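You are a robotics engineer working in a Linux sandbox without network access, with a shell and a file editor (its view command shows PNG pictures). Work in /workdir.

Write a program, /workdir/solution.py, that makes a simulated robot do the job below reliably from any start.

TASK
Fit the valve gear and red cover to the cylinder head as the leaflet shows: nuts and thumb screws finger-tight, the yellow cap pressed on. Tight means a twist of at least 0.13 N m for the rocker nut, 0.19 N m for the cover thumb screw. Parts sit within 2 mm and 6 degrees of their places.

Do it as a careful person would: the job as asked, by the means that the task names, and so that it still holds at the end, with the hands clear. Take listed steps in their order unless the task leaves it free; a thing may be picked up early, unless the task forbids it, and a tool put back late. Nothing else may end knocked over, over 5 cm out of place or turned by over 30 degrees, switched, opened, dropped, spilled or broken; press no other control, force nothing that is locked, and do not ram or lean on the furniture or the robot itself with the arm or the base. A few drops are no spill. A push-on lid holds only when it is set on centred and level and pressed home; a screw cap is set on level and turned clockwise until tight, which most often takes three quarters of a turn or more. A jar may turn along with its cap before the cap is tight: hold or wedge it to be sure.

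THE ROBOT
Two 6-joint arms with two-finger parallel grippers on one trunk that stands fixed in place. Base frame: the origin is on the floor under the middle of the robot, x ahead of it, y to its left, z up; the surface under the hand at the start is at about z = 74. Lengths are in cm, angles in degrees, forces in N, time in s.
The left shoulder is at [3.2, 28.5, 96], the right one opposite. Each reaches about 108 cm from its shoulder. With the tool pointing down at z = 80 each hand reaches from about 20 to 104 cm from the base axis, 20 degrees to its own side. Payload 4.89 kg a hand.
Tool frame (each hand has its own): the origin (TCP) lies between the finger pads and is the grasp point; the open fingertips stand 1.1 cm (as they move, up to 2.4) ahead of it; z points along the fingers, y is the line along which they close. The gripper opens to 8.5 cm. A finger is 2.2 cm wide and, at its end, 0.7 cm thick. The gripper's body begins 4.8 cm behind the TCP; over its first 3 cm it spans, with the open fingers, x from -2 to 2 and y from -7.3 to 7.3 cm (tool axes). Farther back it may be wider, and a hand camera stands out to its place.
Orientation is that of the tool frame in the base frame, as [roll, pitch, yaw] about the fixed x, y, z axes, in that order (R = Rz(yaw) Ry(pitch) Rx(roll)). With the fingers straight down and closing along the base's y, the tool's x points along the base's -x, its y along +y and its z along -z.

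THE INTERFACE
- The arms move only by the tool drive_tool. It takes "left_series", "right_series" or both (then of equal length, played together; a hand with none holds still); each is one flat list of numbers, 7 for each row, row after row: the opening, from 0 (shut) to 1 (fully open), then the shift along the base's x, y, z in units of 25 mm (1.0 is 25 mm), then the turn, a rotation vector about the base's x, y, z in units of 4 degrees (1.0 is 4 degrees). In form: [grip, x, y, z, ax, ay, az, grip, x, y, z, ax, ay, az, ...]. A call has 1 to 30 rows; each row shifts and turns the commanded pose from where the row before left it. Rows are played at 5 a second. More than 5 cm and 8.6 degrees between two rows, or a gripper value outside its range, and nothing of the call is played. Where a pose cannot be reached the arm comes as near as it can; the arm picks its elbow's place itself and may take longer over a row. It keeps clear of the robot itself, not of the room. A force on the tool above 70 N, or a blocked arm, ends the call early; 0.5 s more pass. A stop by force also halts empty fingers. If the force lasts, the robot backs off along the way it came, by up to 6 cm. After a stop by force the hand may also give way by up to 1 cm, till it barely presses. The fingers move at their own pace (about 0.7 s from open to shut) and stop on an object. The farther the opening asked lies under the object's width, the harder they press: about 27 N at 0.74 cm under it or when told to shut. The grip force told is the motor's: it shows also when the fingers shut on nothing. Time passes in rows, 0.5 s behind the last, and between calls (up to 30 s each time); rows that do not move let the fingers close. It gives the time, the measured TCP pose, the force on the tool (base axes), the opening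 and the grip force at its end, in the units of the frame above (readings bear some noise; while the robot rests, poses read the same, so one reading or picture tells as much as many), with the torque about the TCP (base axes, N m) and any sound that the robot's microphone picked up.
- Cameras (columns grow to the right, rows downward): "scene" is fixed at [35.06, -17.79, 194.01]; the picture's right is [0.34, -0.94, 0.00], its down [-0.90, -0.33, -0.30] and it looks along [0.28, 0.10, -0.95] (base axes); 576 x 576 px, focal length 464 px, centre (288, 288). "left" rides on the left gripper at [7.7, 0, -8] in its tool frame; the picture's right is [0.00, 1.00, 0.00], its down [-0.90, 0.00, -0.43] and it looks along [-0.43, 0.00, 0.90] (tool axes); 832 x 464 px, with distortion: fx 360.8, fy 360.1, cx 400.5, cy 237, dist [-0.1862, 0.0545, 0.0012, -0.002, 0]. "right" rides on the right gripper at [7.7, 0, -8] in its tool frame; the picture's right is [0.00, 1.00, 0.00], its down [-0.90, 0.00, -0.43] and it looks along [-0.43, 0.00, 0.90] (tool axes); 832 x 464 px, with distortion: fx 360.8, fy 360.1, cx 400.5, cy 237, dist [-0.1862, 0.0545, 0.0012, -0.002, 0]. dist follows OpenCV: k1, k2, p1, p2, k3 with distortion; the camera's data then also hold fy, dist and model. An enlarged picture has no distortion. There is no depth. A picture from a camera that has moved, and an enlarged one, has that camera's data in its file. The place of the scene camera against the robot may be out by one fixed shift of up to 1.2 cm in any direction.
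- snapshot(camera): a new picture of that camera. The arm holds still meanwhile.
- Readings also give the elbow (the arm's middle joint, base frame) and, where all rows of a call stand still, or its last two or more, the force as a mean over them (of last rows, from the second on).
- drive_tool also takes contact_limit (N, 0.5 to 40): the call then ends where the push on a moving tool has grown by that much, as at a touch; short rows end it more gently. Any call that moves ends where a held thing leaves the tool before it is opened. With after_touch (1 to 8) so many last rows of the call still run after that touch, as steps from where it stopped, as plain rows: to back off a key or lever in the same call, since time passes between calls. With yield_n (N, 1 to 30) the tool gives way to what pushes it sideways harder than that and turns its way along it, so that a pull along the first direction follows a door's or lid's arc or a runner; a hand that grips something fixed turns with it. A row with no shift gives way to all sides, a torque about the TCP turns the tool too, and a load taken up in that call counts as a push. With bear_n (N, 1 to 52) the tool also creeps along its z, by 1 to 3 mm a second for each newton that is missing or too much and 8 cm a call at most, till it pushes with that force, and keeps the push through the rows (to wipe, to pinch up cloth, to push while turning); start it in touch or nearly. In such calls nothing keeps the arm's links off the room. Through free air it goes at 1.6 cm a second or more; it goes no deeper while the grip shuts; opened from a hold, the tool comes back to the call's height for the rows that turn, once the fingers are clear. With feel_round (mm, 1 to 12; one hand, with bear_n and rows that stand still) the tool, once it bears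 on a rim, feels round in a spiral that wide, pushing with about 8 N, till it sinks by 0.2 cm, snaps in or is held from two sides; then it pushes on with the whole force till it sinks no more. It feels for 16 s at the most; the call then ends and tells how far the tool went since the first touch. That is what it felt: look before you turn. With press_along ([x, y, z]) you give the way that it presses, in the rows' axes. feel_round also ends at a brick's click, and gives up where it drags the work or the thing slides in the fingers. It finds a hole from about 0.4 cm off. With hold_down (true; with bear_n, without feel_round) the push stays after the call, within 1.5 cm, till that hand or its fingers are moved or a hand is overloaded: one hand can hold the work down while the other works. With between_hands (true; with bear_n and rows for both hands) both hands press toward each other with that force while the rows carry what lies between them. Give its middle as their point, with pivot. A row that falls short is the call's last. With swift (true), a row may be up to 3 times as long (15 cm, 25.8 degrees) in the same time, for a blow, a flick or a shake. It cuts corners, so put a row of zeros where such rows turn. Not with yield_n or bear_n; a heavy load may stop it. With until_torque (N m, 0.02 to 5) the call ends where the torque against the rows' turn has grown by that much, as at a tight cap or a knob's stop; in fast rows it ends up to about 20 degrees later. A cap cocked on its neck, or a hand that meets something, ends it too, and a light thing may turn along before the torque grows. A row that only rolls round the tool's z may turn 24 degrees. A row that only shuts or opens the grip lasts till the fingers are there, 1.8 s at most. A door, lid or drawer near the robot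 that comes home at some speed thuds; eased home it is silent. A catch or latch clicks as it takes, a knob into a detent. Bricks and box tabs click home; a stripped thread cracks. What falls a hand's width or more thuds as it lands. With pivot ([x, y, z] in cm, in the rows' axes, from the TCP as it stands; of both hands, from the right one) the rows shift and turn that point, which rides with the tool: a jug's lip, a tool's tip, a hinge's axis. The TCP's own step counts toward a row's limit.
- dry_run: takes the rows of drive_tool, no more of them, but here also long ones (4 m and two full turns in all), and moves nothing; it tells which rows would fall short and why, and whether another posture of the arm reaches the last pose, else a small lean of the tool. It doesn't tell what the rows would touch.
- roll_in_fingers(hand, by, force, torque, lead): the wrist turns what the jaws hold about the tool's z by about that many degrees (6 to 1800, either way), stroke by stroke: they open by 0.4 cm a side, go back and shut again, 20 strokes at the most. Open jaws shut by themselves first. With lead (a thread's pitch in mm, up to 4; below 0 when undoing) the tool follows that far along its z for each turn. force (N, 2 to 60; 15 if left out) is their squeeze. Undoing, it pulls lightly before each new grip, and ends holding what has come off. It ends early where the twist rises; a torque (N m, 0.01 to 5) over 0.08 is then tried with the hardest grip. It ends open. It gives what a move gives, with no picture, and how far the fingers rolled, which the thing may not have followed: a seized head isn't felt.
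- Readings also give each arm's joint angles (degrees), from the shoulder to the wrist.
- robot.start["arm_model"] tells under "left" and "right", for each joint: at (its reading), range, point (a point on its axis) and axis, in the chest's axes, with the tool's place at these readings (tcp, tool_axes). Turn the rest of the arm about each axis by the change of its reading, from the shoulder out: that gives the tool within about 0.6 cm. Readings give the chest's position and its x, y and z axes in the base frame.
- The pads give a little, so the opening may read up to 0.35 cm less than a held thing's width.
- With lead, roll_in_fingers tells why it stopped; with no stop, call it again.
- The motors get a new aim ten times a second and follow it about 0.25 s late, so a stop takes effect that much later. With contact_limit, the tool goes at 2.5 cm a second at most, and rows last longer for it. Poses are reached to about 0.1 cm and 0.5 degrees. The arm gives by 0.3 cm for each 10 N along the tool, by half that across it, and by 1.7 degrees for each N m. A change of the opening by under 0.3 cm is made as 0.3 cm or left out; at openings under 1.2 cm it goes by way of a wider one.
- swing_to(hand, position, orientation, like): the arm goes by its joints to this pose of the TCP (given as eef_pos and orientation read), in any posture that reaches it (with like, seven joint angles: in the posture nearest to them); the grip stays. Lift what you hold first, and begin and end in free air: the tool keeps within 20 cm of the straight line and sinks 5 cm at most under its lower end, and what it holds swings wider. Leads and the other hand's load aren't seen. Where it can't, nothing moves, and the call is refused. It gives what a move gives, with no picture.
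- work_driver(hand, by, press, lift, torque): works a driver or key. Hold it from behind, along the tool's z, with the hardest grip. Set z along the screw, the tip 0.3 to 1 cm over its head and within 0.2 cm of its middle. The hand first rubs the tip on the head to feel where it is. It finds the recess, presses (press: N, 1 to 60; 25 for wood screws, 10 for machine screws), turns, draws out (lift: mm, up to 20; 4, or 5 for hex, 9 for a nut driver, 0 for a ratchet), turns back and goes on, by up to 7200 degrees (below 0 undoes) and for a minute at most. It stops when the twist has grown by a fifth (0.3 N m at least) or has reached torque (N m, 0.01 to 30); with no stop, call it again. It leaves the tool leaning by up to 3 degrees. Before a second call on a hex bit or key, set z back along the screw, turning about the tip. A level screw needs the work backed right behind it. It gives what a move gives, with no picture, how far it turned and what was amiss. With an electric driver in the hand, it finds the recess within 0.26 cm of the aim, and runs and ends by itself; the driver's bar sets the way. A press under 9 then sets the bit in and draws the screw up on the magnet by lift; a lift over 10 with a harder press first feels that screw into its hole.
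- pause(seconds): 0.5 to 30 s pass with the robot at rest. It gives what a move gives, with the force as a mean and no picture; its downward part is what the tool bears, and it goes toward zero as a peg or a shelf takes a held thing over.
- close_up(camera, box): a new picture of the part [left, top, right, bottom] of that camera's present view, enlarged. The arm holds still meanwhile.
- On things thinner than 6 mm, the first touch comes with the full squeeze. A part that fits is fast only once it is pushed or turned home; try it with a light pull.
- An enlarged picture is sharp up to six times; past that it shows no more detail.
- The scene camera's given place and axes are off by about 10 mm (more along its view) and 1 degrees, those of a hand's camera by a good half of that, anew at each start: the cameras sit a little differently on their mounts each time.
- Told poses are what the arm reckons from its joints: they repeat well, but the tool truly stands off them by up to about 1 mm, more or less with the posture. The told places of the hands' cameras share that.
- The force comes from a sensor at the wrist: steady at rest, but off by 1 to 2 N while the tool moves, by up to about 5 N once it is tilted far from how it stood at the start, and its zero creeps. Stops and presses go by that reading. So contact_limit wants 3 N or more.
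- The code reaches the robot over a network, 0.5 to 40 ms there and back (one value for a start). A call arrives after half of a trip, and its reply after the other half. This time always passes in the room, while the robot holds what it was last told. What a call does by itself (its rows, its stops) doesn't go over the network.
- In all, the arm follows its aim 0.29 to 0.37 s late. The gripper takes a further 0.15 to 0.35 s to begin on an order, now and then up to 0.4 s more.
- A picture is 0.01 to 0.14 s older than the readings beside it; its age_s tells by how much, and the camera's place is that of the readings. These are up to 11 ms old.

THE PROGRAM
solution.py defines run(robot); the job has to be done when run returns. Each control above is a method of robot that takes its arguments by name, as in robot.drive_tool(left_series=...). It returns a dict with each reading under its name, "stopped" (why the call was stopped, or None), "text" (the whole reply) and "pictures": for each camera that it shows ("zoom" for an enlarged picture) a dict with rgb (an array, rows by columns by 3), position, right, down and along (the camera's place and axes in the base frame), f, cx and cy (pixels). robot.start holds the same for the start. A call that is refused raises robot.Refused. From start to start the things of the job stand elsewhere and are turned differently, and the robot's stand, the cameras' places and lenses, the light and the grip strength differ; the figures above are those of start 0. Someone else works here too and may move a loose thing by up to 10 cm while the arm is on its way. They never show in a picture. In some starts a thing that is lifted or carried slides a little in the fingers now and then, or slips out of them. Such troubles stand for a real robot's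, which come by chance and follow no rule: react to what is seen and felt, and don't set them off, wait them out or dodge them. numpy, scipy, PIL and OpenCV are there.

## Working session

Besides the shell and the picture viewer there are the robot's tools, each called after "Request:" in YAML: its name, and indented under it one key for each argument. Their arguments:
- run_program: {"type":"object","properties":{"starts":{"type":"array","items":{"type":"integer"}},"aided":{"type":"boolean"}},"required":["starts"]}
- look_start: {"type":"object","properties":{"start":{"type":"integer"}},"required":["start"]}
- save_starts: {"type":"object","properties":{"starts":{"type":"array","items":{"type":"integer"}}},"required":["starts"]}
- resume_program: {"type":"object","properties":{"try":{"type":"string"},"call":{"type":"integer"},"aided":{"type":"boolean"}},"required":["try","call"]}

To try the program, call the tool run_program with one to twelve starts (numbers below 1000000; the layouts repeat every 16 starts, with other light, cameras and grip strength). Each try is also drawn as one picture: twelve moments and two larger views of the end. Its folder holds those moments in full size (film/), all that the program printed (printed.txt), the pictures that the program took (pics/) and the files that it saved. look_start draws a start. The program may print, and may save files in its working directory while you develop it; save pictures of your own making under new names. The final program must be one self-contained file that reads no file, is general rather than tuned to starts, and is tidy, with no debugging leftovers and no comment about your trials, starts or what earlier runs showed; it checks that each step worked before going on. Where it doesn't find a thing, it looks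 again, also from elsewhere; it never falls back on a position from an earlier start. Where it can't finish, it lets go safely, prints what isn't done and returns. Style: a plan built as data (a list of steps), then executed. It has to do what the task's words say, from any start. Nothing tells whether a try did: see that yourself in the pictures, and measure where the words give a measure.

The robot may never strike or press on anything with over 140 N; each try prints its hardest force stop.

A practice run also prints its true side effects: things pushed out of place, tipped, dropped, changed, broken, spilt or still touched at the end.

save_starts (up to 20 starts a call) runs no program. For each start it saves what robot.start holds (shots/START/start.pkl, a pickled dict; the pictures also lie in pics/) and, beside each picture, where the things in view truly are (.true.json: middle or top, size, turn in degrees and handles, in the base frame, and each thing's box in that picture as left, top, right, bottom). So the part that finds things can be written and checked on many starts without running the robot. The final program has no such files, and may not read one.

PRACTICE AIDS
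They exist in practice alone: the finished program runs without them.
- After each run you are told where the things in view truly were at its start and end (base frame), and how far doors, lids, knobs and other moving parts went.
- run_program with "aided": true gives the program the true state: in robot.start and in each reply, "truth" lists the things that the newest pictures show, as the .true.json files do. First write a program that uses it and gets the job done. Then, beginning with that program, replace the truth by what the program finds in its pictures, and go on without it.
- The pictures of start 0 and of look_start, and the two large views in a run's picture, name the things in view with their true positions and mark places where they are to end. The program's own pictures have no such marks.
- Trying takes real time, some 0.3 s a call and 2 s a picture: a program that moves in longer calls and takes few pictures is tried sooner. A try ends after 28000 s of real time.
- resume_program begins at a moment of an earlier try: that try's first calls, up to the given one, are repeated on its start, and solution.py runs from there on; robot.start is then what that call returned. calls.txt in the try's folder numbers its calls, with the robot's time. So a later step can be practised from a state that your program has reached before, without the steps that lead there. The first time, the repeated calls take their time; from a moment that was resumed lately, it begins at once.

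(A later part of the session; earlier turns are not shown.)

```bash
cd /workdir; ls; wc -l src/*; cat mk.sh; cat src/10_geometry* src/20_shapes*
```

```text
__pycache__
dev
mk.sh
pics
rs.sh
runs
shots
solution.py
src
start0
tr.sh
view
  108 src/10_geometry.py
  365 src/20_shapes.py
  282 src/30_vision.py
  180 src/40_arm.py
  155 src/50_bench.py
  181 src/60_robot.py
  131 src/70_planning.py
  345 src/80_fitter.py
 1747 total
#!/bin/bash
cd /workdir; cat src/[0-9]*.py "$@" > solution.py; python -m py_compile solution.py && echo ok
"""Fit the valve gear, the red cover and the yellow cap to the cylinder head.

Everything is found by matching edge models to the pictures of the hand cameras, which are first
calibrated on the head itself. Lengths are in cm, angles in degrees, forces in N, twists in N m.
"""
from contextlib import suppress
from copy import copy
from dataclasses import dataclass, replace
from functools import cache, cached_property
from itertools import product, takewhile
from typing import Callable

import cv2
import numpy as np
from scipy.ndimage import gaussian_filter
from scipy.optimize import least_squares
from scipy.spatial import ConvexHull
from scipy.spatial.transform import Rotation

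TABLE = 74.0
X, Y, Z = np.eye(3)


class Trouble(Exception):
    """Something did not work out; the text says what."""


class Moved(Trouble):
    """A thing is not quite where it should be, but it is known where it is."""


# ---------------------------------------------------------------- geometry

def turn(vector):
    """The rotation matrix for a rotation vector in degrees."""
    return Rotation.from_rotvec(np.array(vector, float), degrees=True).as_matrix()


def turn_vector(matrix):
    return Rotation.from_matrix(matrix).as_rotvec(degrees=True)


def unit(vector):
    return vector / np.linalg.norm(vector)


def angle_between(a, b):
    return np.degrees(np.arctan2(np.linalg.norm(np.cross(a, b)), a @ b))


def turn_onto(a, b):
    """The shortest rotation that takes direction a to direction b."""
    return turn(unit(np.cross(a, b) + 1e-12) * angle_between(a, b))


def wrap(angle, period=360):
    return (angle + period / 2) % period - period / 2


def grid(*axes):
    return np.stack(np.meshgrid(*axes, indexing="ij"), -1).reshape(-1, len(axes))


def span(low, high, step):
    """Evenly spaced values from low to high, at most step apart."""
    return np.linspace(low, high, int(np.ceil((high - low) / step - 1e-6)) + 1)


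BALL = np.array([unit(p) for p in grid(*[(-1, 0, 1)] * 3) if p.any()])       # directions all round


class Pose:
    """A frame with origin p and axes R; @ composes frames and carries points."""

    def __init__(self, p=(0, 0, 0), R=np.eye(3)):
        self.p, self.R = np.array(p, float), R

    def __matmul__(self, other):
        if isinstance(other, Pose):
            return Pose(self @ other.p, self.R @ other.R)
        return np.asarray(other) @ self.R.T + self.p

    def inverse(self):
        return Pose(-self.p @ self.R, self.R.T)

    def shifted(self, shift):
        return Pose(self.p + shift, self.R)

    def raised(self, height):
        return self.shifted(height * Z)

    def turned(self, matrix, about):
        return Pose(about + matrix @ (self.p - about), matrix @ self.R)

    @property
    def axis(self):
        return self.R[:, 2]

    @property
    def yaw(self):
        return np.degrees(np.arctan2(-self.R[0, 1], self.R[1, 1]))


def pointing_down(yaw, tilt=0):
    """Tool axes; yaw 0 has the camera on the robot's side, tilt swings the fingers toward it."""
    return turn(yaw * Z) @ turn(tilt * Y) @ np.diag([-1.0, 1, -1])


# ---------------------------------------------------------------- what the things look like
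# An edge sample is a row of: point, tangent, the normals of the two faces that meet there (it
# shows if either faces the camera), and for the rim of a round body its radius and bearing.

MAT, GREY, WARM, RED, DARK, OTHER, ANY = 1, 2, 4, 8, 16, 32, 63      # tints; warm are brass, wood and yellow


def edge_rows(points, tangents, face, wall):
    """Samples of a level edge on a top (face 1) or bottom (-1), with an outer wall or without."""
    faces = np.tile(face * Z, (len(points), 1))
    walls = np.cross(tangents, Z) if wall else faces
    return np.c_[points, tangents, faces, walls, np.zeros((len(points), 2))]


def circle(radius, z, at=(0, 0), face=1, wall=False, arc=(0, 360), count=20):
    angles = np.radians(arc[0] + (arc[1] - arc[0]) * (np.arange(count) + 0.5) / count)
    outward = np.c_[np.cos(angles), np.sin(angles), np.zeros(count)]
    return edge_rows([*at, z] + radius * outward, np.cross(Z, outward), face, wall)


def line(a, b, face=1, wall=False, count=10):
    a, b = np.array(a, float), np.array(b, float)
    points = a + (b - a) * (np.arange(count)[:, None] + 0.5) / count
    return edge_rows(points, np.tile(unit(b - a), (count, 1)), face, wall)


def polygon(corners, z, face=1, wall=False, spacing=0.25):
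    return np.vstack([line([*a, z], [*b, z], face, wall, round(np.hypot(*np.subtract(b, a)) / spacing))
                      for a, b in zip(corners, np.roll(corners, -1, 0))])


def rectangle(x, y):
    return [(x, -y), (x, y), (-x, y), (-x, -y)]


def hexagon(flat):
    return [(turn((30 + 60 * k) * Z) @ X)[:2] * flat / np.cos(np.pi / 6) for k in range(6)]


def round_rim(radius, heights, bearings=(0, 180), at=(0, 0)):
    """The outline of an upright round body: both sides of a barrel, or a ball's end."""
    return np.array([[*at, z, *Z, *X, *-X, radius, np.radians(bearing)] for z in heights for bearing in bearings])


def rib(at, heights, face, wall):
    """An upright edge between two faces."""
    return np.array([[*at, z, *Z, *face, *wall, 0, 0] for z in heights])


def rocker_outline(z, face):
    return np.vstack(
        [circle(0.73, z, (x, 0), face, True, (bearing - 80, bearing + 80), 10) for x, bearing in ((3.6, 0), (-2.4, 180))]
        + [line(*[(x, y * side, z) for x, y in ends[::side]], face, True, count) for side in (-1, 1)
           for ends, count in ((((3.6, 0.73), (1.0, 0.95)), 10), (((-1.0, 0.9), (-2.4, 0.73)), 6))])


def rocker_flank(side):
    """What shows on one side of a rocker: the hub, and the lip that guides it on the valve."""
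    return np.vstack(
        [rib((x, y * side), span(low, high, 0.09), side * Y, side * Y)
         for x, y, low, high in ((-0.56, 0.95, 0.4, 1.0), (0.6, 0.93, 0.4, 1.0), (3.17, 0.68, 0.05, 0.23), (4.0, 0.68, 0.05, 0.23))]
        + [line(*[(x, 0.68 * side, 0) for x in (4.0, 3.17)[::side]], -1, True, 6),
           circle(1.1, 0.3, face=-1, wall=True, arc=(90 * side - 30, 90 * side + 30), count=5)])


def box(x, y, z):
    return grid(x, y, z).astype(float)


def drum(radius, z, at=(0, 0), sides=8):
    return np.array([(*at, height) + radius * outward for height in z for outward in around(0, 360 // sides)])


def around(first, step):
    """Level directions at even steps."""
    return tuple(turn(bearing * Z) @ X for bearing in range(first, first + 360, step))


@dataclass(eq=False)
class Pinch:
    """A place where the fingers can hold a shape."""
    height: float                       # on the shape's z axis
    width: float
    drop: float                         # how far the fingertips may reach below it
    closings: tuple = around(0, 15)     # the lines along which they may close
    past: float = np.inf                # how far they may reach past it
    skew: float = 0.0                   # by how much they turn the shape as they close
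    offset: float = 0.0                 # along the shape's x axis

    @property
    def point(self):
        return self.height * Z + self.offset * X

    @property
    def opening(self):
        """How wide the fingers stand on their way to it."""
        return round(self.width + 0.9 + 0.055 * abs(self.skew), 1)


@dataclass(eq=False)
class Shape:
    name: str
    edges: np.ndarray
    solids: list                        # the corner points of convex pieces
    tints: dict                         # tint -> points that show it; it is sought by the first
    mark: float = 0.0                   # the height of the point that it is sought and turned by
    rests: tuple = (0,)                 # the tilts of its z axis with which it lies, the usual one first
    leans: tuple = ()                   # those with which it may lie propped up
    pivots: tuple = (Y,)                # the axes about which it tips over
    symmetry: float = 360               # the turn about z after which it looks the same; 0 if round
    swing: float = 180                  # how far it may stand turned from the robot's heading
    fair: float = 0.8                   # how well its edges match when it is seen as usual
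    pinches: tuple = ()

    @property
    def radius(self):
        return np.linalg.norm(self.edges[:, :3] - self.mark * Z, axis=1).max()

    @cached_property
    def planes(self):
        return [np.unique(ConvexHull(solid).equations.round(4), axis=0) for solid in self.solids]

    def lying(self, tilt):
        """The ways in which it lies on the table with this tilt, but for its place and its yaw."""
        pivots = self.pivots if tilt % 180 else self.pivots[:1]
        return [Thing(self, Pose(R=turn(tilt * pivot))).grounded() for pivot in pivots]


@dataclass(eq=False)
class Thing:
    shape: Shape
    pose: Pose
    score: float = 0.0
    seat: Pose = None                   # its place on the head, once it is fitted

    @property
    def point(self):
        return self.pose @ (self.shape.mark * Z)

    @property
    def corners(self):
        return self.pose @ np.vstack(self.shape.solids)

    @property
    def skin(self):
        """Points all over the boxes round its pieces."""
        return self.pose @ skin([np.c_[solid.min(0), solid.max(0)] for solid in self.shape.solids], 1.0)

    @property
    def solids(self):
        """The corners of each convex piece, and the normals and offsets of its faces."""
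        for corners, planes in zip(self.shape.solids, self.shape.planes):
            normals = planes[:, :3] @ self.pose.R.T
            yield self.pose @ corners, normals, planes[:, 3] - normals @ self.pose.p

    @property
    def middle(self):
        return (self.corners.min(0) + self.corners.max(0)) / 2

    @property
    def tilt(self):
        return angle_between(self.pose.axis, Z)

    @property
    def rest(self):
        """The nearest tilt with which it could lie by itself."""
        return min(self.shape.rests, key=lambda rest: abs(rest - self.tilt))

    @property
    def propped(self):
        return np.abs(self.corners - self.toppled().corners).max() > 0.35

    def moved(self, pose):
        return replace(self, pose=pose)

    def grounded(self, floor=TABLE):
        return self.moved(self.pose.raised(floor - self.corners[:, 2].min()))

    def toppled(self):
        """The thing as it lies once it has dropped into its nearest rest."""
        tipping = turn((self.rest - self.tilt) * unit(np.cross(Z, self.pose.axis) + 1e-12))
        return self.moved(self.pose.turned(tipping, self.point)).grounded()


STATIONS = (-7.2, -2.4, 2.4, 7.2)       # along the head, whose frame lies in the middle of its deck
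BOSSES = (-9.6, 9.6)
HOLE_X, STUD_X, VALVE_X = -2.8, -0.4, 3.2
DECK, STUD_TOP, BOSS_TOP = 5.8, 5.84, 1.21

HEAD = Shape(
    "cylinder head",
    edges=np.vstack(
        [rows for y in STATIONS for rows in (
            circle(0.635, 0, (HOLE_X, y)), circle(0.428, -0.19, (HOLE_X, y), count=14),
            circle(0.34, STUD_TOP, (STUD_X, y), count=14),
            circle(1.255, 2.165, (VALVE_X, y), count=32), circle(0.313, 2.67, (VALVE_X, y), count=10))]
        + [rows for y in BOSSES for rows in (
            circle(0.805, BOSS_TOP, (0, y)), circle(0.683, BOSS_TOP, (0, y)), circle(0.307, 0.81, (0, y), count=10))]
        + [polygon(rectangle(6.4, 12), 0, spacing=0.55)]),
    solids=[box((-6.5, 6.5), (-12.1, 12.1), (-DECK, 0)), box((-6, 6), (-13.4, 13.4), (-DECK, -0.3)),
            box((-7, -6), (-10.2, 10.2), (-3.6, -2.2)), box((-4.5, 4.5), (-15.3, 15.3), (-DECK, -4.6))]
    + [solid for y in STATIONS for solid in (
        drum(0.4, (0, STUD_TOP), (STUD_X, y)), drum(0.95, (0, 2.5), (STUD_X, y)), drum(1.3, (0, 2.7), (VALVE_X, y)))]
    + [drum(0.8, (0, BOSS_TOP), (0, y)) for y in BOSSES],
    tints={GREY: grid((-6, -3, 0, 3, 6), span(-11.5, 11.5, 3), [0])}, swing=45)

LEAFLET = Shape(
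    "leaflet",
    edges=np.vstack([line((0, -21, 0.2), (0, 21, 0.2), count=60)]
                    + [line((0, y, 0.2), (9, y, 15.8), count=20) for y in (-21, 21)]),
    solids=[np.vstack([box((-0.2, 30), (-21, 21), [0]), box([15], (-21, 21), [26.4])])],
    tints={GREY: grid([0.35], span(-20, 20, 2), [0.8]), MAT: grid([-1.5], span(-20, 20, 2), [0])}, swing=45)

BLOCK_HOLES = (-10, -6, -2, 2, 6, 10)
BLOCK = Shape(
    "pushrod block",
    edges=np.vstack([polygon(rectangle(2.8, 12.15), 3.14, spacing=0.6)]
                    + [circle(0.47, 3.14, (0, y), count=6) for y in BLOCK_HOLES]),
    solids=[box((-2.8, 2.8), (-12.15, 12.15), (0, 3.14))],
    tints={WARM: grid((-2, 2), span(-11, 11, 2), [3.14])}, mark=3.14, symmetry=180)

PUSHROD = Shape(
    "pushrod",
    edges=np.vstack([round_rim(0.4, span(0.5, 6.7, 0.25)), round_rim(0.4, [6.8], span(15, 165, 15)),
                     round_rim(0.4, [0.4], span(195, 345, 15))]),
    solids=[drum(0.4, (1.8 * k, 1.8 * k + 1.8)) for k in range(4)],
    tints={GREY: grid([0], [0], span(0.5, 6.7, 0.5))},
    mark=6.2, rests=(90,), leans=range(80, 20, -10), symmetry=0, fair=0.5, pinches=(Pinch(6.2, 0.8, 0.9),))
ROD_TIP = replace(PUSHROD, edges=np.vstack([round_rim(0.4, span(0.5, 1.5, 0.25)), round_rim(0.4, [0.4], span(187, 353, 10))]))

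ROCKER = Shape(
    "rocker",
    edges=np.vstack(
        [circle(1.1, 1.5, wall=True, count=28), circle(0.435, 1.5, count=28), circle(0.35, 1.28, (-2.4, 0), count=10),
         rocker_outline(1.07, 1), rocker_outline(0.3, -1), rocker_flank(1), rocker_flank(-1), circle(0.435, 0.3, face=-1),
         circle(0.73, 0, (-2.4, 0), -1, True), circle(0.55, 0, (-2.4, 0), -1, count=14), round_rim(0.73, (0.05, 0.2), at=(-2.4, 0))]),
    solids=[drum(1.12, (0.3, 1.5), sides=12), np.vstack([drum(0.75, (0, 1.2), (x, 0)) for x in (-2.4, 3.6)])],
    tints={GREY: grid((-1.6, 1.6, 2.4, 3.2), (-0.3, 0.3), [1.07]), WARM: circle(0.12, 1.3, (-2.4, 0), count=4)[:, :3]},
    mark=0.85, rests=(0, 90, 180), pivots=(X, -X),
    pinches=(*(Pinch(0.85, 2.4, 0.6, around(90 + skew, 180), skew=skew) for skew in (0, 25, -25, 50, -50)),
             Pinch(0.7, 7.5, 0.5, (X, -X), offset=0.6), Pinch(0.85, 1.3, 0.6, (Z, -Z))))

COLLAR = Shape(
    "collar",
    edges=np.vstack([round_rim(1.0, (0.25, 0.5, 0.75))] + [rows for face in (1, -1) for rows in (
        circle(1.0, 0.5 + 0.41 * face, face=face, wall=True, count=28),
        circle(0.56, 0.5 + 0.5 * face, face=face), circle(0.45, 0.5 + 0.37 * face, face=face))]),
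    solids=[drum(1.0, (0, 1.0), sides=12)],
    tints={WARM: circle(0.76, 0.95, count=12)[:, :3]},
    mark=0.6, rests=(0, 90), symmetry=0, pinches=(Pinch(0.6, 2.0, 0.38), Pinch(0.5, 1.0, 0.6, (Z, -Z))))

NUT = Shape(
    "nut",
    edges=np.vstack([rib(corner, span(0.2, 1.2, 0.25), turn(60 * k * Z) @ X, turn(60 * (k + 1) * Z) @ X)
                     for k, corner in enumerate(hexagon(0.85))] + [rows for face in (1, -1) for rows in (
        polygon(hexagon(0.85), 0.7 + 0.6 * face, face, wall=True), polygon(hexagon(0.767), 0.7 + 0.7 * face, face),
        circle(0.427, 0.7 + 0.7 * face, face=face, count=36))]),
    solids=[np.array([[*corner, z] for corner in hexagon(0.85) for z in (0, 1.4)])],
    tints={GREY | RED: circle(0.62, 1.4, count=12)[:, :3]},         # it mirrors the cover
    mark=0.8, rests=(0, 90), symmetry=60, fair=0.72,
    pinches=(Pinch(0.8, 1.7, 0.55, around(0, 60)), Pinch(0.7, 1.9, 0.55, around(30, 60)), Pinch(0.7, 1.4, 0.55, (Z, -Z))))

COVER = Shape(
    "cover",
    edges=np.vstack(
        [circle(1.55, 9.8, count=28), circle(1.28, 9.8, count=28), polygon(rectangle(5.68, 11.1), 7.05, spacing=0.9)]
        + [rows for y in BOSSES for rows in (
            circle(0.94, 7.5, (0, y), count=14), circle(0.586, 7.5, (0, y), count=14), circle(0.32, 7.18, (0, y), count=10))]
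        + [line((side * x + rim, -8, 7.37), (side * x + rim, 8, 7.37), count=12)
           for side, x, rim in product((-1, 1), (2.8, 3.6, 4.4), (-0.135, 0.135))]),
    solids=[box((-5.8, 5.8), (-11.2, 11.2), (0, 7.4)), drum(1.65, (0, 9.8))],
    tints={RED: grid((-2, 2, -5.1, 5.1), span(-9, 9, 3), [7.3])},
    mark=8.7, symmetry=180, pinches=(Pinch(8.7, 3.3, 1.1),))

SCREW = Shape(
    "thumb screw",
    edges=np.vstack([round_rim(0.24, span(0.2, 1.3, 0.14)), round_rim(0.26, span(1.7, 7.2, 0.42)),
                     round_rim(1.375, span(8.2, 9.05, 0.12)), circle(1.15, 9.33, wall=True, count=22)]
                    + [circle(radius, z, face=-1, wall=True, count=count)
                       for radius, z, count in ((0.17, 0, 14), (0.22, 1.37, 6), (0.78, 7.48, 16), (1.37, 8.05, 22))]),
    solids=[np.vstack([drum(1.38, (8.05, 9.35), sides=12), drum(0.8, [7.5], sides=12)])]
    + [drum(0.25, (1.9 * k, 1.9 * k + 1.9)) for k in range(4)],
    tints={DARK: circle(0.6, 8.7, count=8)[:, :3], MAT: grid([0], (-1, 1), span(-0.5, 5.5, 1))},
    mark=8.7, rests=(81.9,), leans=(93, 104, *range(70, 10, -6)), symmetry=0, fair=0.55,
    pinches=(Pinch(8.7, 2.7, 1.2), Pinch(5.9, 0.55, 0.7), Pinch(8.42, 1.85, 1.2, (Z, -Z), past=-0.4)))

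CAP = Shape(
    "cap",
    edges=np.vstack([circle(2.1, 1.9, count=40), circle(2.25, 1.75, wall=True, count=40),
                     circle(2.25, 0.0, face=-1, wall=True, count=40), round_rim(2.25, (0.4, 0.9, 1.4))]),
    solids=[drum(2.25, (0, 1.9), sides=12)],
    tints={WARM: circle(1.4, 1.9, count=12)[:, :3]},
    mark=1.1, rests=(0, 90, 180), symmetry=0, pinches=(Pinch(1.1, 4.5, 0.75),))


# ---------------------------------------------------------------- the gripper and what is in its way

def finger_reach(opening):
    """How far the fingertips stand ahead of the TCP."""
    return np.interp(opening, (0, 2.5, 4, 6, 8.5), (2.4, 2.35, 2.2, 1.9, 1.1))


def finger_boxes(opening):
    tip, half = finger_reach(opening), opening / 2
    return [(x, (side * half, side * (half + thick)), (tip - back, tip - front))
            for side in (-1, 1)
            for x, thick, front, back in (((-1.1, 1.1), 0.7, 0, 3.9), ((-1.1, 1.1), 1.4, 0.65, 3.9),
                                          ((-1.45, 1.45), 3.45, 3.7, 7))]


HAND_BOXES = (((-2.3, 2.3), (-7.5, 7.5), (-10, -4.8)), ((-4.2, 4.2), (-4.2, 4.2), (-17, -10)),
              ((-5.9, -3), (-2, 2), (-12.8, -8.1)), ((3, 10.4), (-1.8, 1.8), (-12.2, -7.6)))


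def skin(boxes, step):
    """Points all over the faces of some boxes."""
    faces = []
    for limits in boxes:
        axes = [span(*sorted(pair), step) for pair in limits]
        faces += [grid(*axes[:k], axes[k][[0, -1]], *axes[k + 1:]) for k in range(3)]
    return np.unique(np.vstack(faces).round(3), axis=0)


HAND_SKIN = skin(HAND_BOXES, 1.5)


@cache
def gripper_skin(opening):
    return np.vstack([skin(finger_boxes(opening), 0.75), HAND_SKIN])


@cache
def fingers(opening):
    return Shape("fingers", None, [box(*limits) for limits in finger_boxes(opening)], {})


def entry(eye, rays, normals, offsets):
    """After how many of its lengths each ray from the eye enters a convex solid; infinite if never."""
    slopes = rays @ normals.T + 1e-9
    crossings = -(normals @ eye + offsets) / slopes
    first, last = np.where(slopes < 0, crossings, 0).max(-1), np.where(slopes > 0, crossings, np.inf).min(-1)
    return np.where(first < last, first, np.inf)


class Obstacles:
    """Some things as convex solids."""

    def __init__(self, things):
        self.solids = [solid for thing in things for solid in thing.solids]
        self.low, self.high = (np.reshape([bound(corners, 0) for corners, _, _ in self.solids], (-1, 3)) for bound in (np.min, np.max))

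    def gaps(self, points, most=3.0):
        """Each point's distance from the nearest solid (below 0 inside), counted up to most."""
        gaps = np.full(len(points), float(most))
        if len(points):
            for k in np.flatnonzero(np.all((self.high + most > points.min(0)) & (self.low - most < points.max(0)), 1)):
                near = np.flatnonzero(points[:, 2] < self.high[k, 2] + most)
                _, normals, offsets = self.solids[k]
                gaps[near] = np.minimum(gaps[near], (points[near] @ normals.T + offsets).max(1))
        return gaps

    def in_sight(self, point, eye):
        return all(entry(eye, point - eye, normals, offsets) > 1 for _, normals, offsets in self.solids)
```

```bash
cd /workdir; cat src/30_vision*
```

```text
# ---------------------------------------------------------------- seeing
# Places and directions in a picture are complex numbers, column + i row.

class View:
    """An undistorted picture from a hand's camera; a close one is judged by its edges alone."""

    def __init__(self, picture, arm, close):
        self.arm, self.close, self.rgb = arm, close, np.asarray(picture["rgb"])
        self.f, self.centre = picture["f"], complex(picture["cx"], picture["cy"])
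        axes = Rotation.from_matrix(np.c_[picture["right"], picture["down"], picture["along"]])
        self.tool = Pose(arm.pose.p, axes.as_matrix() @ CAMERA.R.T)
        self.cache = {}
        self.depths = np.zeros(np.array(self.rgb.shape[:2]) // 2, np.float32)    # only what is nearer counts
        self.depths[2:-2, 2:-2] = np.inf
        self.hide(Thing(fingers(round(arm.opening, 1)), self.tool), 0.08)

    def hide(self, thing, margin):
        """Leave a thing, and all that is behind it, out of account."""
        rows, columns = self.depths.shape
        for corners, normals, offsets in thing.moved(self.camera.inverse() @ thing.pose).solids:
            if corners[:, 2].max() > 1:
                around = (corners[:, None] + margin * BALL).reshape(-1, 3)
                places = (self.f * around[:, :2] / np.maximum(around[:, 2:], 0.1) + (self.centre.real, self.centre.imag)) / 2
                (left, top), (right, bottom) = np.clip([places.min(0), places.max(0) + 2], 0, (columns, rows)).astype(int)
                pixels = 2 * (np.arange(left, right) + 1j * np.arange(top, bottom)[:, None]) + 0.5 + 0.5j - self.centre
                rays = np.dstack([pixels.real / self.f, pixels.imag / self.f, np.ones(pixels.shape)])
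                patch = self.depths[top:bottom, left:right]
                np.minimum(patch, entry(np.zeros(3), rays, normals, offsets - margin), out=patch)

    def without(self, things, margin=0.25):
        view = copy(self)
        view.depths = self.depths.copy()
        for thing in things:
            view.hide(thing, margin)
        return view

    @property
    def camera(self):
        return self.tool @ self.arm.mount

    def project(self, points):
        """Where points lie in the picture, and whether they show there."""
        x, y, depth = np.moveaxis(self.camera.inverse() @ points, -1, 0)
        places = self.f * (x + 1j * y) / np.maximum(depth, 1) + self.centre
        return places, (depth > 1) & (depth < lookup(self.depths, places / 2))

    def trace(self, edges, axes, origins, camera=None):
        """Places, normals and weights (0 if hidden) of a shape's edges, a row for each origin; and px per cm."""
        camera = (camera or self.camera).inverse()
        edges = edges.astype(np.float32)
        points, tangents, face, wall = (edges[:, k:k + 3] @ (camera.R @ axes).T.astype(np.float32) for k in (0, 3, 6, 9))
        origins = (camera @ origins).astype(np.float32)
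        x, y, depth = (origins[:, k, None] + points[:, k] for k in range(3))
        depth = np.maximum(depth, 1)
        rays = (x + 1j * y) / depth
        along = tangents[:, 0] + 1j * tangents[:, 1] - rays * tangents[:, 2]
        length = np.abs(along) + 1e-9
        normals = along / length * np.exp(1j * (edges[:, 13] - np.pi / 2)).astype(np.complex64)
        scale = np.float32(self.f) / depth
        places = np.float32(self.f) * rays + np.complex64(self.centre) + edges[:, 12] * scale * normals
        facing = np.minimum(*(origins @ normal.T + (points * normal).sum(1) for normal in (face, wall))) < -0.15 * depth
        facing |= edges[:, 12] > 0
        return places, normals, length * (facing & (length > 0.15) & (depth < lookup(self.depths, places / 2))), scale

    def level(self, pixels):
        """The picture shrunk by about so many pixels: the factor, its log colours, its edge directions."""
        shrink = 2 ** (max(0, round(2 * np.log2(pixels))) / 2)
        if shrink not in self.cache:
            small = cv2.resize(self.rgb, None, fx=1 / shrink, fy=1 / shrink, interpolation=cv2.INTER_AREA)
            logs = np.log(cv2.GaussianBlur(small.astype(np.float32), (0, 0), 0.7) + 25)
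            slope = cv2.Scharr(logs, -1, 1, 0, scale=1 / 32) + 1j * cv2.Scharr(logs, -1, 0, 1, scale=1 / 32)
            doubled, strength = (slope ** 2).mean(2), (np.abs(slope) ** 2).mean(2)
            real, imag, strength = (cv2.GaussianBlur(part, (0, 0), 0.8) for part in (doubled.real, doubled.imag, strength))
            self.cache[shrink] = logs, (real + 1j * imag) / (strength + 0.025 ** 2)
        return shrink, *self.cache[shrink]

    def chroma(self):
        """Red and blue against green, as logarithms."""
        logs = np.log(cv2.GaussianBlur(self.rgb.astype(np.float32), (0, 0), max(1, self.f / 800)) + 5)
        return logs[..., ::2] - logs[..., 1:2]

    def mat_chroma(self):
        """The commonest colour on the bench in front of the robot."""
        places, shown = self.project(grid(span(45, 80, 0.5), span(-35, 35, 0.5), [TABLE]))
        counts, *bins = np.histogram2d(*lookup(self.chroma(), places[shown]).T, bins=[np.arange(-0.6, 0.6, 0.01)] * 2)
        peak = np.unravel_index(cv2.GaussianBlur(counts, (0, 0), 3).argmax(), counts.shape)
        return np.array([axis[index] + 0.005 for axis, index in zip(bins, peak)])

    def tints(self, points):
        """The tint that shows at each point, judged against the colour of the mat; 0 where it is hidden."""
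        places, shown = self.project(points)
        if self.close:
            return ANY * shown
        if "tints" not in self.cache:
            red, blue = (self.chroma() - self.arm.mat).transpose(2, 0, 1)
            kinds = [(red > 0.6) & (blue > -0.3), red - blue > 0.38, (blue > 0.35) | (red < -0.3), red + 0.5 * blue > 0.1]
            tints = np.select(kinds, [RED, WARM, OTHER, GREY], MAT).astype(np.uint8)
            green = cv2.GaussianBlur(self.rgb[..., 1], (0, 0), max(1, self.f / 800))
            tints[(tints == GREY) & (green < 0.7 * np.median(green))] |= DARK
            tints[(tints <= GREY) & (green > 205)] = GREY | WARM    # glaring steel or brass looks white
            self.cache["tints"] = tints
        return lookup(self.cache["tints"], places) * shown

    def edge_offsets(self, places, normals, reach):
        """How far along each normal the best edge lies within reach pixels, and how clear it is."""
        shrink, logs, _ = self.level(reach / 5)
        steps = np.arange(-np.ceil(reach / shrink) - 1, np.ceil(reach / shrink) + 1.1, 0.5)
        probes = ((places + 0.5 + 0.5j) / shrink - 0.5 - 0.5j)[:, None] + steps * normals[:, None]
        profile = sum(cv2.remap(logs, strip.real.astype(np.float32), strip.imag.astype(np.float32),
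                                cv2.INTER_LINEAR, borderMode=cv2.BORDER_REPLICATE)
                      for strip in (probes + 1j * side * normals[:, None] for side in (-2, 0, 2))) / 3
        slope = np.linalg.norm(np.diff(np.exp(profile / 2), axis=1), axis=2)
        slope, steps = slope[:, 1:] + slope[:, :-1], steps[1:-1]
        before, here, after = slope[:, :-2], slope[:, 1:-1], slope[:, 2:]
        merit = here * ((here >= before) & (here > after)) * np.exp(-(steps[1:-1] * shrink / reach) ** 2)
        best = np.arange(len(places)), merit.argmax(1)
        vertex = 0.25 * (before - after)[best] / np.minimum((before - 2 * here + after)[best], -1e-6)
        return (steps[1:-1][best[1]] + np.clip(vertex, -0.5, 0.5)) * shrink, np.clip(merit[best] / 0.5, 0, 1) ** 2


def lookup(image, places):
    rows = np.clip(places.imag + 0.5, 0, image.shape[0] - 1).astype(np.int32)
    columns = np.clip(places.real + 0.5, 0, image.shape[1] - 1).astype(np.int32)
    return image[rows, columns]


def match(views, shape, turns, spots, blur):
    """How well a shape agrees with the views, for each turn with its mark at each spot.

    Gives the agreement of the edges and that of the worst matched tint, both from 0 to 1.
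    The tints are known only for the shape's usual rest.
    """
    edges, tints = np.zeros((3, len(turns), len(spots))), np.zeros((len(shape.tints), 2, len(turns), len(spots)))
    for view in views:
        shown = np.any([view.project(spots + 0.6 * shape.radius * side)[1] for side in (0 * X, X, Y, Z, -X, -Y)], 0)
        if not shown.any():
            continue
        depth = np.median((view.camera.inverse() @ spots[shown])[:, 2])
        shrink, _, directions = view.level(blur * view.f / max(depth, 1) / 1.2)
        for chunk, (k, axes) in product(np.array_split(np.flatnonzero(shown), 1 + shown.sum() // 1500), enumerate(turns)):
            origins = spots[chunk] - shape.mark * axes[:, 2]
            places, normals, weights, _ = view.trace(shape.edges, axes, origins)
            found = lookup(directions, (places + 0.5 + 0.5j) / shrink - 0.5 - 0.5j)
            edges[:, k, chunk] += ((found * normals.conj() ** 2).real * weights).sum(1), weights.sum(1), (weights > 0).sum(1)
            usual = abs(angle_between(axes[:, 2], Z) - shape.rests[0]) < 5
            for sums, (tint, probes) in zip(tints, shape.tints.items() if usual else ()):
                seen = view.tints(origins[:, None] + probes @ axes.T)
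                sums[:, k, chunk] += (seen & tint > 0).sum(1), (seen > 0).sum(1)
    expected = 0.3 * len(shape.edges) * max(1, 0.8 * sum(view.close for view in views))
    return edges[0] / (edges[1] + 1e-9) * np.minimum(1, edges[2] / expected), ((tints[:, 0] + 0.1) / (tints[:, 1] + 0.1)).min(0)


def refine(views, thing, spread, reaches, frame=np.eye(3), mount_spread=(0,) * 6):
    """Fit a thing to the edges in the views; reaches (cm) are the searches from coarse to fine.

    The spread (3 shifts and 3 turns about its mark, in the axes of the frame) says how far it
    may lie from its present pose. With a mount_spread the camera's mount is fitted too, and kept.
    """
    spread = np.r_[spread, mount_spread]
    free, state = np.flatnonzero(spread), np.zeros(12)

    def placed(values):
        return thing.pose.turned(turn(frame @ values[3:6]), thing.point).shifted(frame @ values[:3])

    def traced(values):
        pose, remount = placed(values), Pose(values[6:9], turn(values[9:]))
        return [[part[0] for part in view.trace(thing.shape.edges, pose.R, pose.p[None], view.camera @ remount)]
                for view in views]

    for reach in reaches:
        here, nudged = traced(state), [traced(state + 0.02 * np.eye(12)[k]) for k in free]
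        slopes, offsets, weights, widths = [], [], [], []
        for index, (view, (places, normals, lengths, scale)) in enumerate(zip(views, here)):
            if not (visible := lengths > 0).any():
                continue
            places, normals, scale = places[visible], normals[visible], scale[visible]
            pixels = max(reach * scale.mean(), 2.0)
            offset, weight = view.edge_offsets(places, normals, pixels)
            moves = np.array([other[index][0][visible] - places for other in nudged]) / 0.02
            slopes.append(((moves * normals.conj()).real / scale).T)
            offsets.append(offset / scale)
            weights.append(weight / (0.025 ** 2 + (0.6 / scale) ** 2) / np.sqrt(len(places)))
            widths.append(pixels / scale)
        if not slopes:
            break
        slopes, offsets, weights, widths = map(np.concatenate, (slopes, offsets, weights, widths))
        change = np.zeros(len(free))
        for share in (1, 0.5, 0.33, 0.33):
            trust = weights / (1 + ((offsets - slopes @ change) / (share * widths)) ** 2) ** 2
            change = np.linalg.solve(slopes.T @ (slopes * trust[:, None]) + np.diag(spread[free] ** -2.0),
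                                     slopes.T @ (trust * offsets) - state[free] / spread[free] ** 2)
        state[free] += change
    views[0].arm.mount @= Pose(state[6:9], turn(state[9:]))
    return thing.moved(placed(state))


def sketch(shape, count):
    """The shape with at most so many edge samples."""
    return replace(shape, edges=shape.edges[np.unique(np.linspace(0, len(shape.edges) - 1, count).astype(int))])


def yaw_step(shape, step):
    """The turn that moves the shape's ends by about one step."""
    return min(15, np.degrees(1.3 * step / shape.radius))


def best_poses(views, shape, turns, spots, step, most):
    """The best few matches among the turns and spots, well apart from each other."""
    edges, tints = match(views, sketch(shape, 90), turns, spots, 0.6 * step)
    scores = edges * (0.3 + 0.7 * tints)
    best, found = scores.max(0), []
    for _ in range(most):
        index = best.argmax()
        axes = turns[scores[:, index].argmax()]
        found.append(Thing(shape, Pose(spots[index] - shape.mark * axes[:, 2], axes), best[index]))
        best[np.linalg.norm(spots - spots[index], axis=1) < 3.5 * step] = -1
    return found


def tint_share(views, tint, points):
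    """The share of the views of each point that show this tint there; nan where there is none."""
    seen = np.array([view.tints(points) for view in views])
    with np.errstate(invalid="ignore"):
        return (seen & tint > 0).sum(0) / (seen > 0).sum(0)


def tinted(views, shape, area, step):
    """Those points of an area of the table over which the views show the first tint of a shape."""
    xs, ys = (span(*ends, step) for ends in area)
    points = grid(xs, ys, [TABLE])
    shares = tint_share(views, next(iter(shape.tints)), points + (shape.lying(shape.rests[0])[0].point[2] - TABLE) * Z)
    return points[gaussian_filter(np.nan_to_num(shares).reshape(len(xs), len(ys)), 1.8).ravel() > 0.27]


def search(views, shape, tilt, points, step, most, obstacles=Obstacles([])):
    """The best few matches for a shape that lies with this tilt, its mark over one of these points of a floor."""
    samples, limit = shape.lying(tilt), min(shape.swing, 180 if tilt % 180 else shape.symmetry / 2)
    turns = [turn(yaw * Z) @ sample.pose.R for sample in samples for yaw in span(-limit, limit, yaw_step(shape, step))]
    spots = points + (samples[0].point[2] - TABLE) * Z
    spots = spots[obstacles.gaps(spots) > 0]
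    return best_poses(views, shape, turns, spots, step, most) if len(spots) else []


def home_in(views, thing, step, finest, width=3, heights=(0,)):
    """Better a match on ever finer grids around it."""
    while step >= finest:
        turns = [turn(k * yaw_step(thing.shape, step) * Z) @ thing.pose.R for k in range(-2, 3)]
        if not thing.shape.symmetry and abs(thing.pose.axis[2]) > 0.99:
            turns = [thing.pose.R]
        offsets = step * np.arange(-width, width + 1)
        thing = best_poses(views, thing.shape, turns, thing.point + grid(offsets, offsets, heights), step, 1)[0]
        step, width, heights = step / 2, 3, np.divide(heights, 2)
    return thing


def fit_mount(views, head):
    """Fit the camera's mount and the head's pose to where each view by itself puts the head."""
    arm, marks, sightings = views[0].arm, box((-6, 6), (-12, 12), (0, 3)), []
    for view in views:
        own = home_in([view], head, 0.4, 0.2, 10, (-1.2, 0, 1.2))
        own = refine([view], own, (1, 1, 1, 2, 2, 2), (0.4, 0.3, 0.2, 0.1))
        if judge([view], own)[0] > 0.4:
            sightings.append((view, view.project(own.pose @ marks)[0]))
    if len(sightings) < 5:
        return False

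    def misfit(values):
        arm.mount = CAMERA @ Pose(values[:3], turn(values[3:6]))
        head.pose = Pose(values[6:9], turn(values[9] * Z))
        errors = [(view.project(head.pose @ marks)[0] - places) * 250 / view.f for view, places in sightings]
        return np.r_[np.concatenate(errors).view(float), values[:6]]

    misfit(least_squares(misfit, np.r_[np.zeros(6), head.pose.p, head.pose.yaw], loss="soft_l1").x)
    head.pose = refine(views, head, (1, 1, 1, 0, 0, 2), (0.2, 0.1, 0.06, 0.04, 0.04), mount_spread=(1,) * 6).pose
    return np.median([judge([view], head)[0] for view in views]) > 0.55


def judge(views, thing, blur=0.05):
    """How well a thing's edges and tints agree with the views."""
    return [part[0, 0] for part in match(views, thing.shape, [thing.pose.R], thing.point[None], blur)]
```

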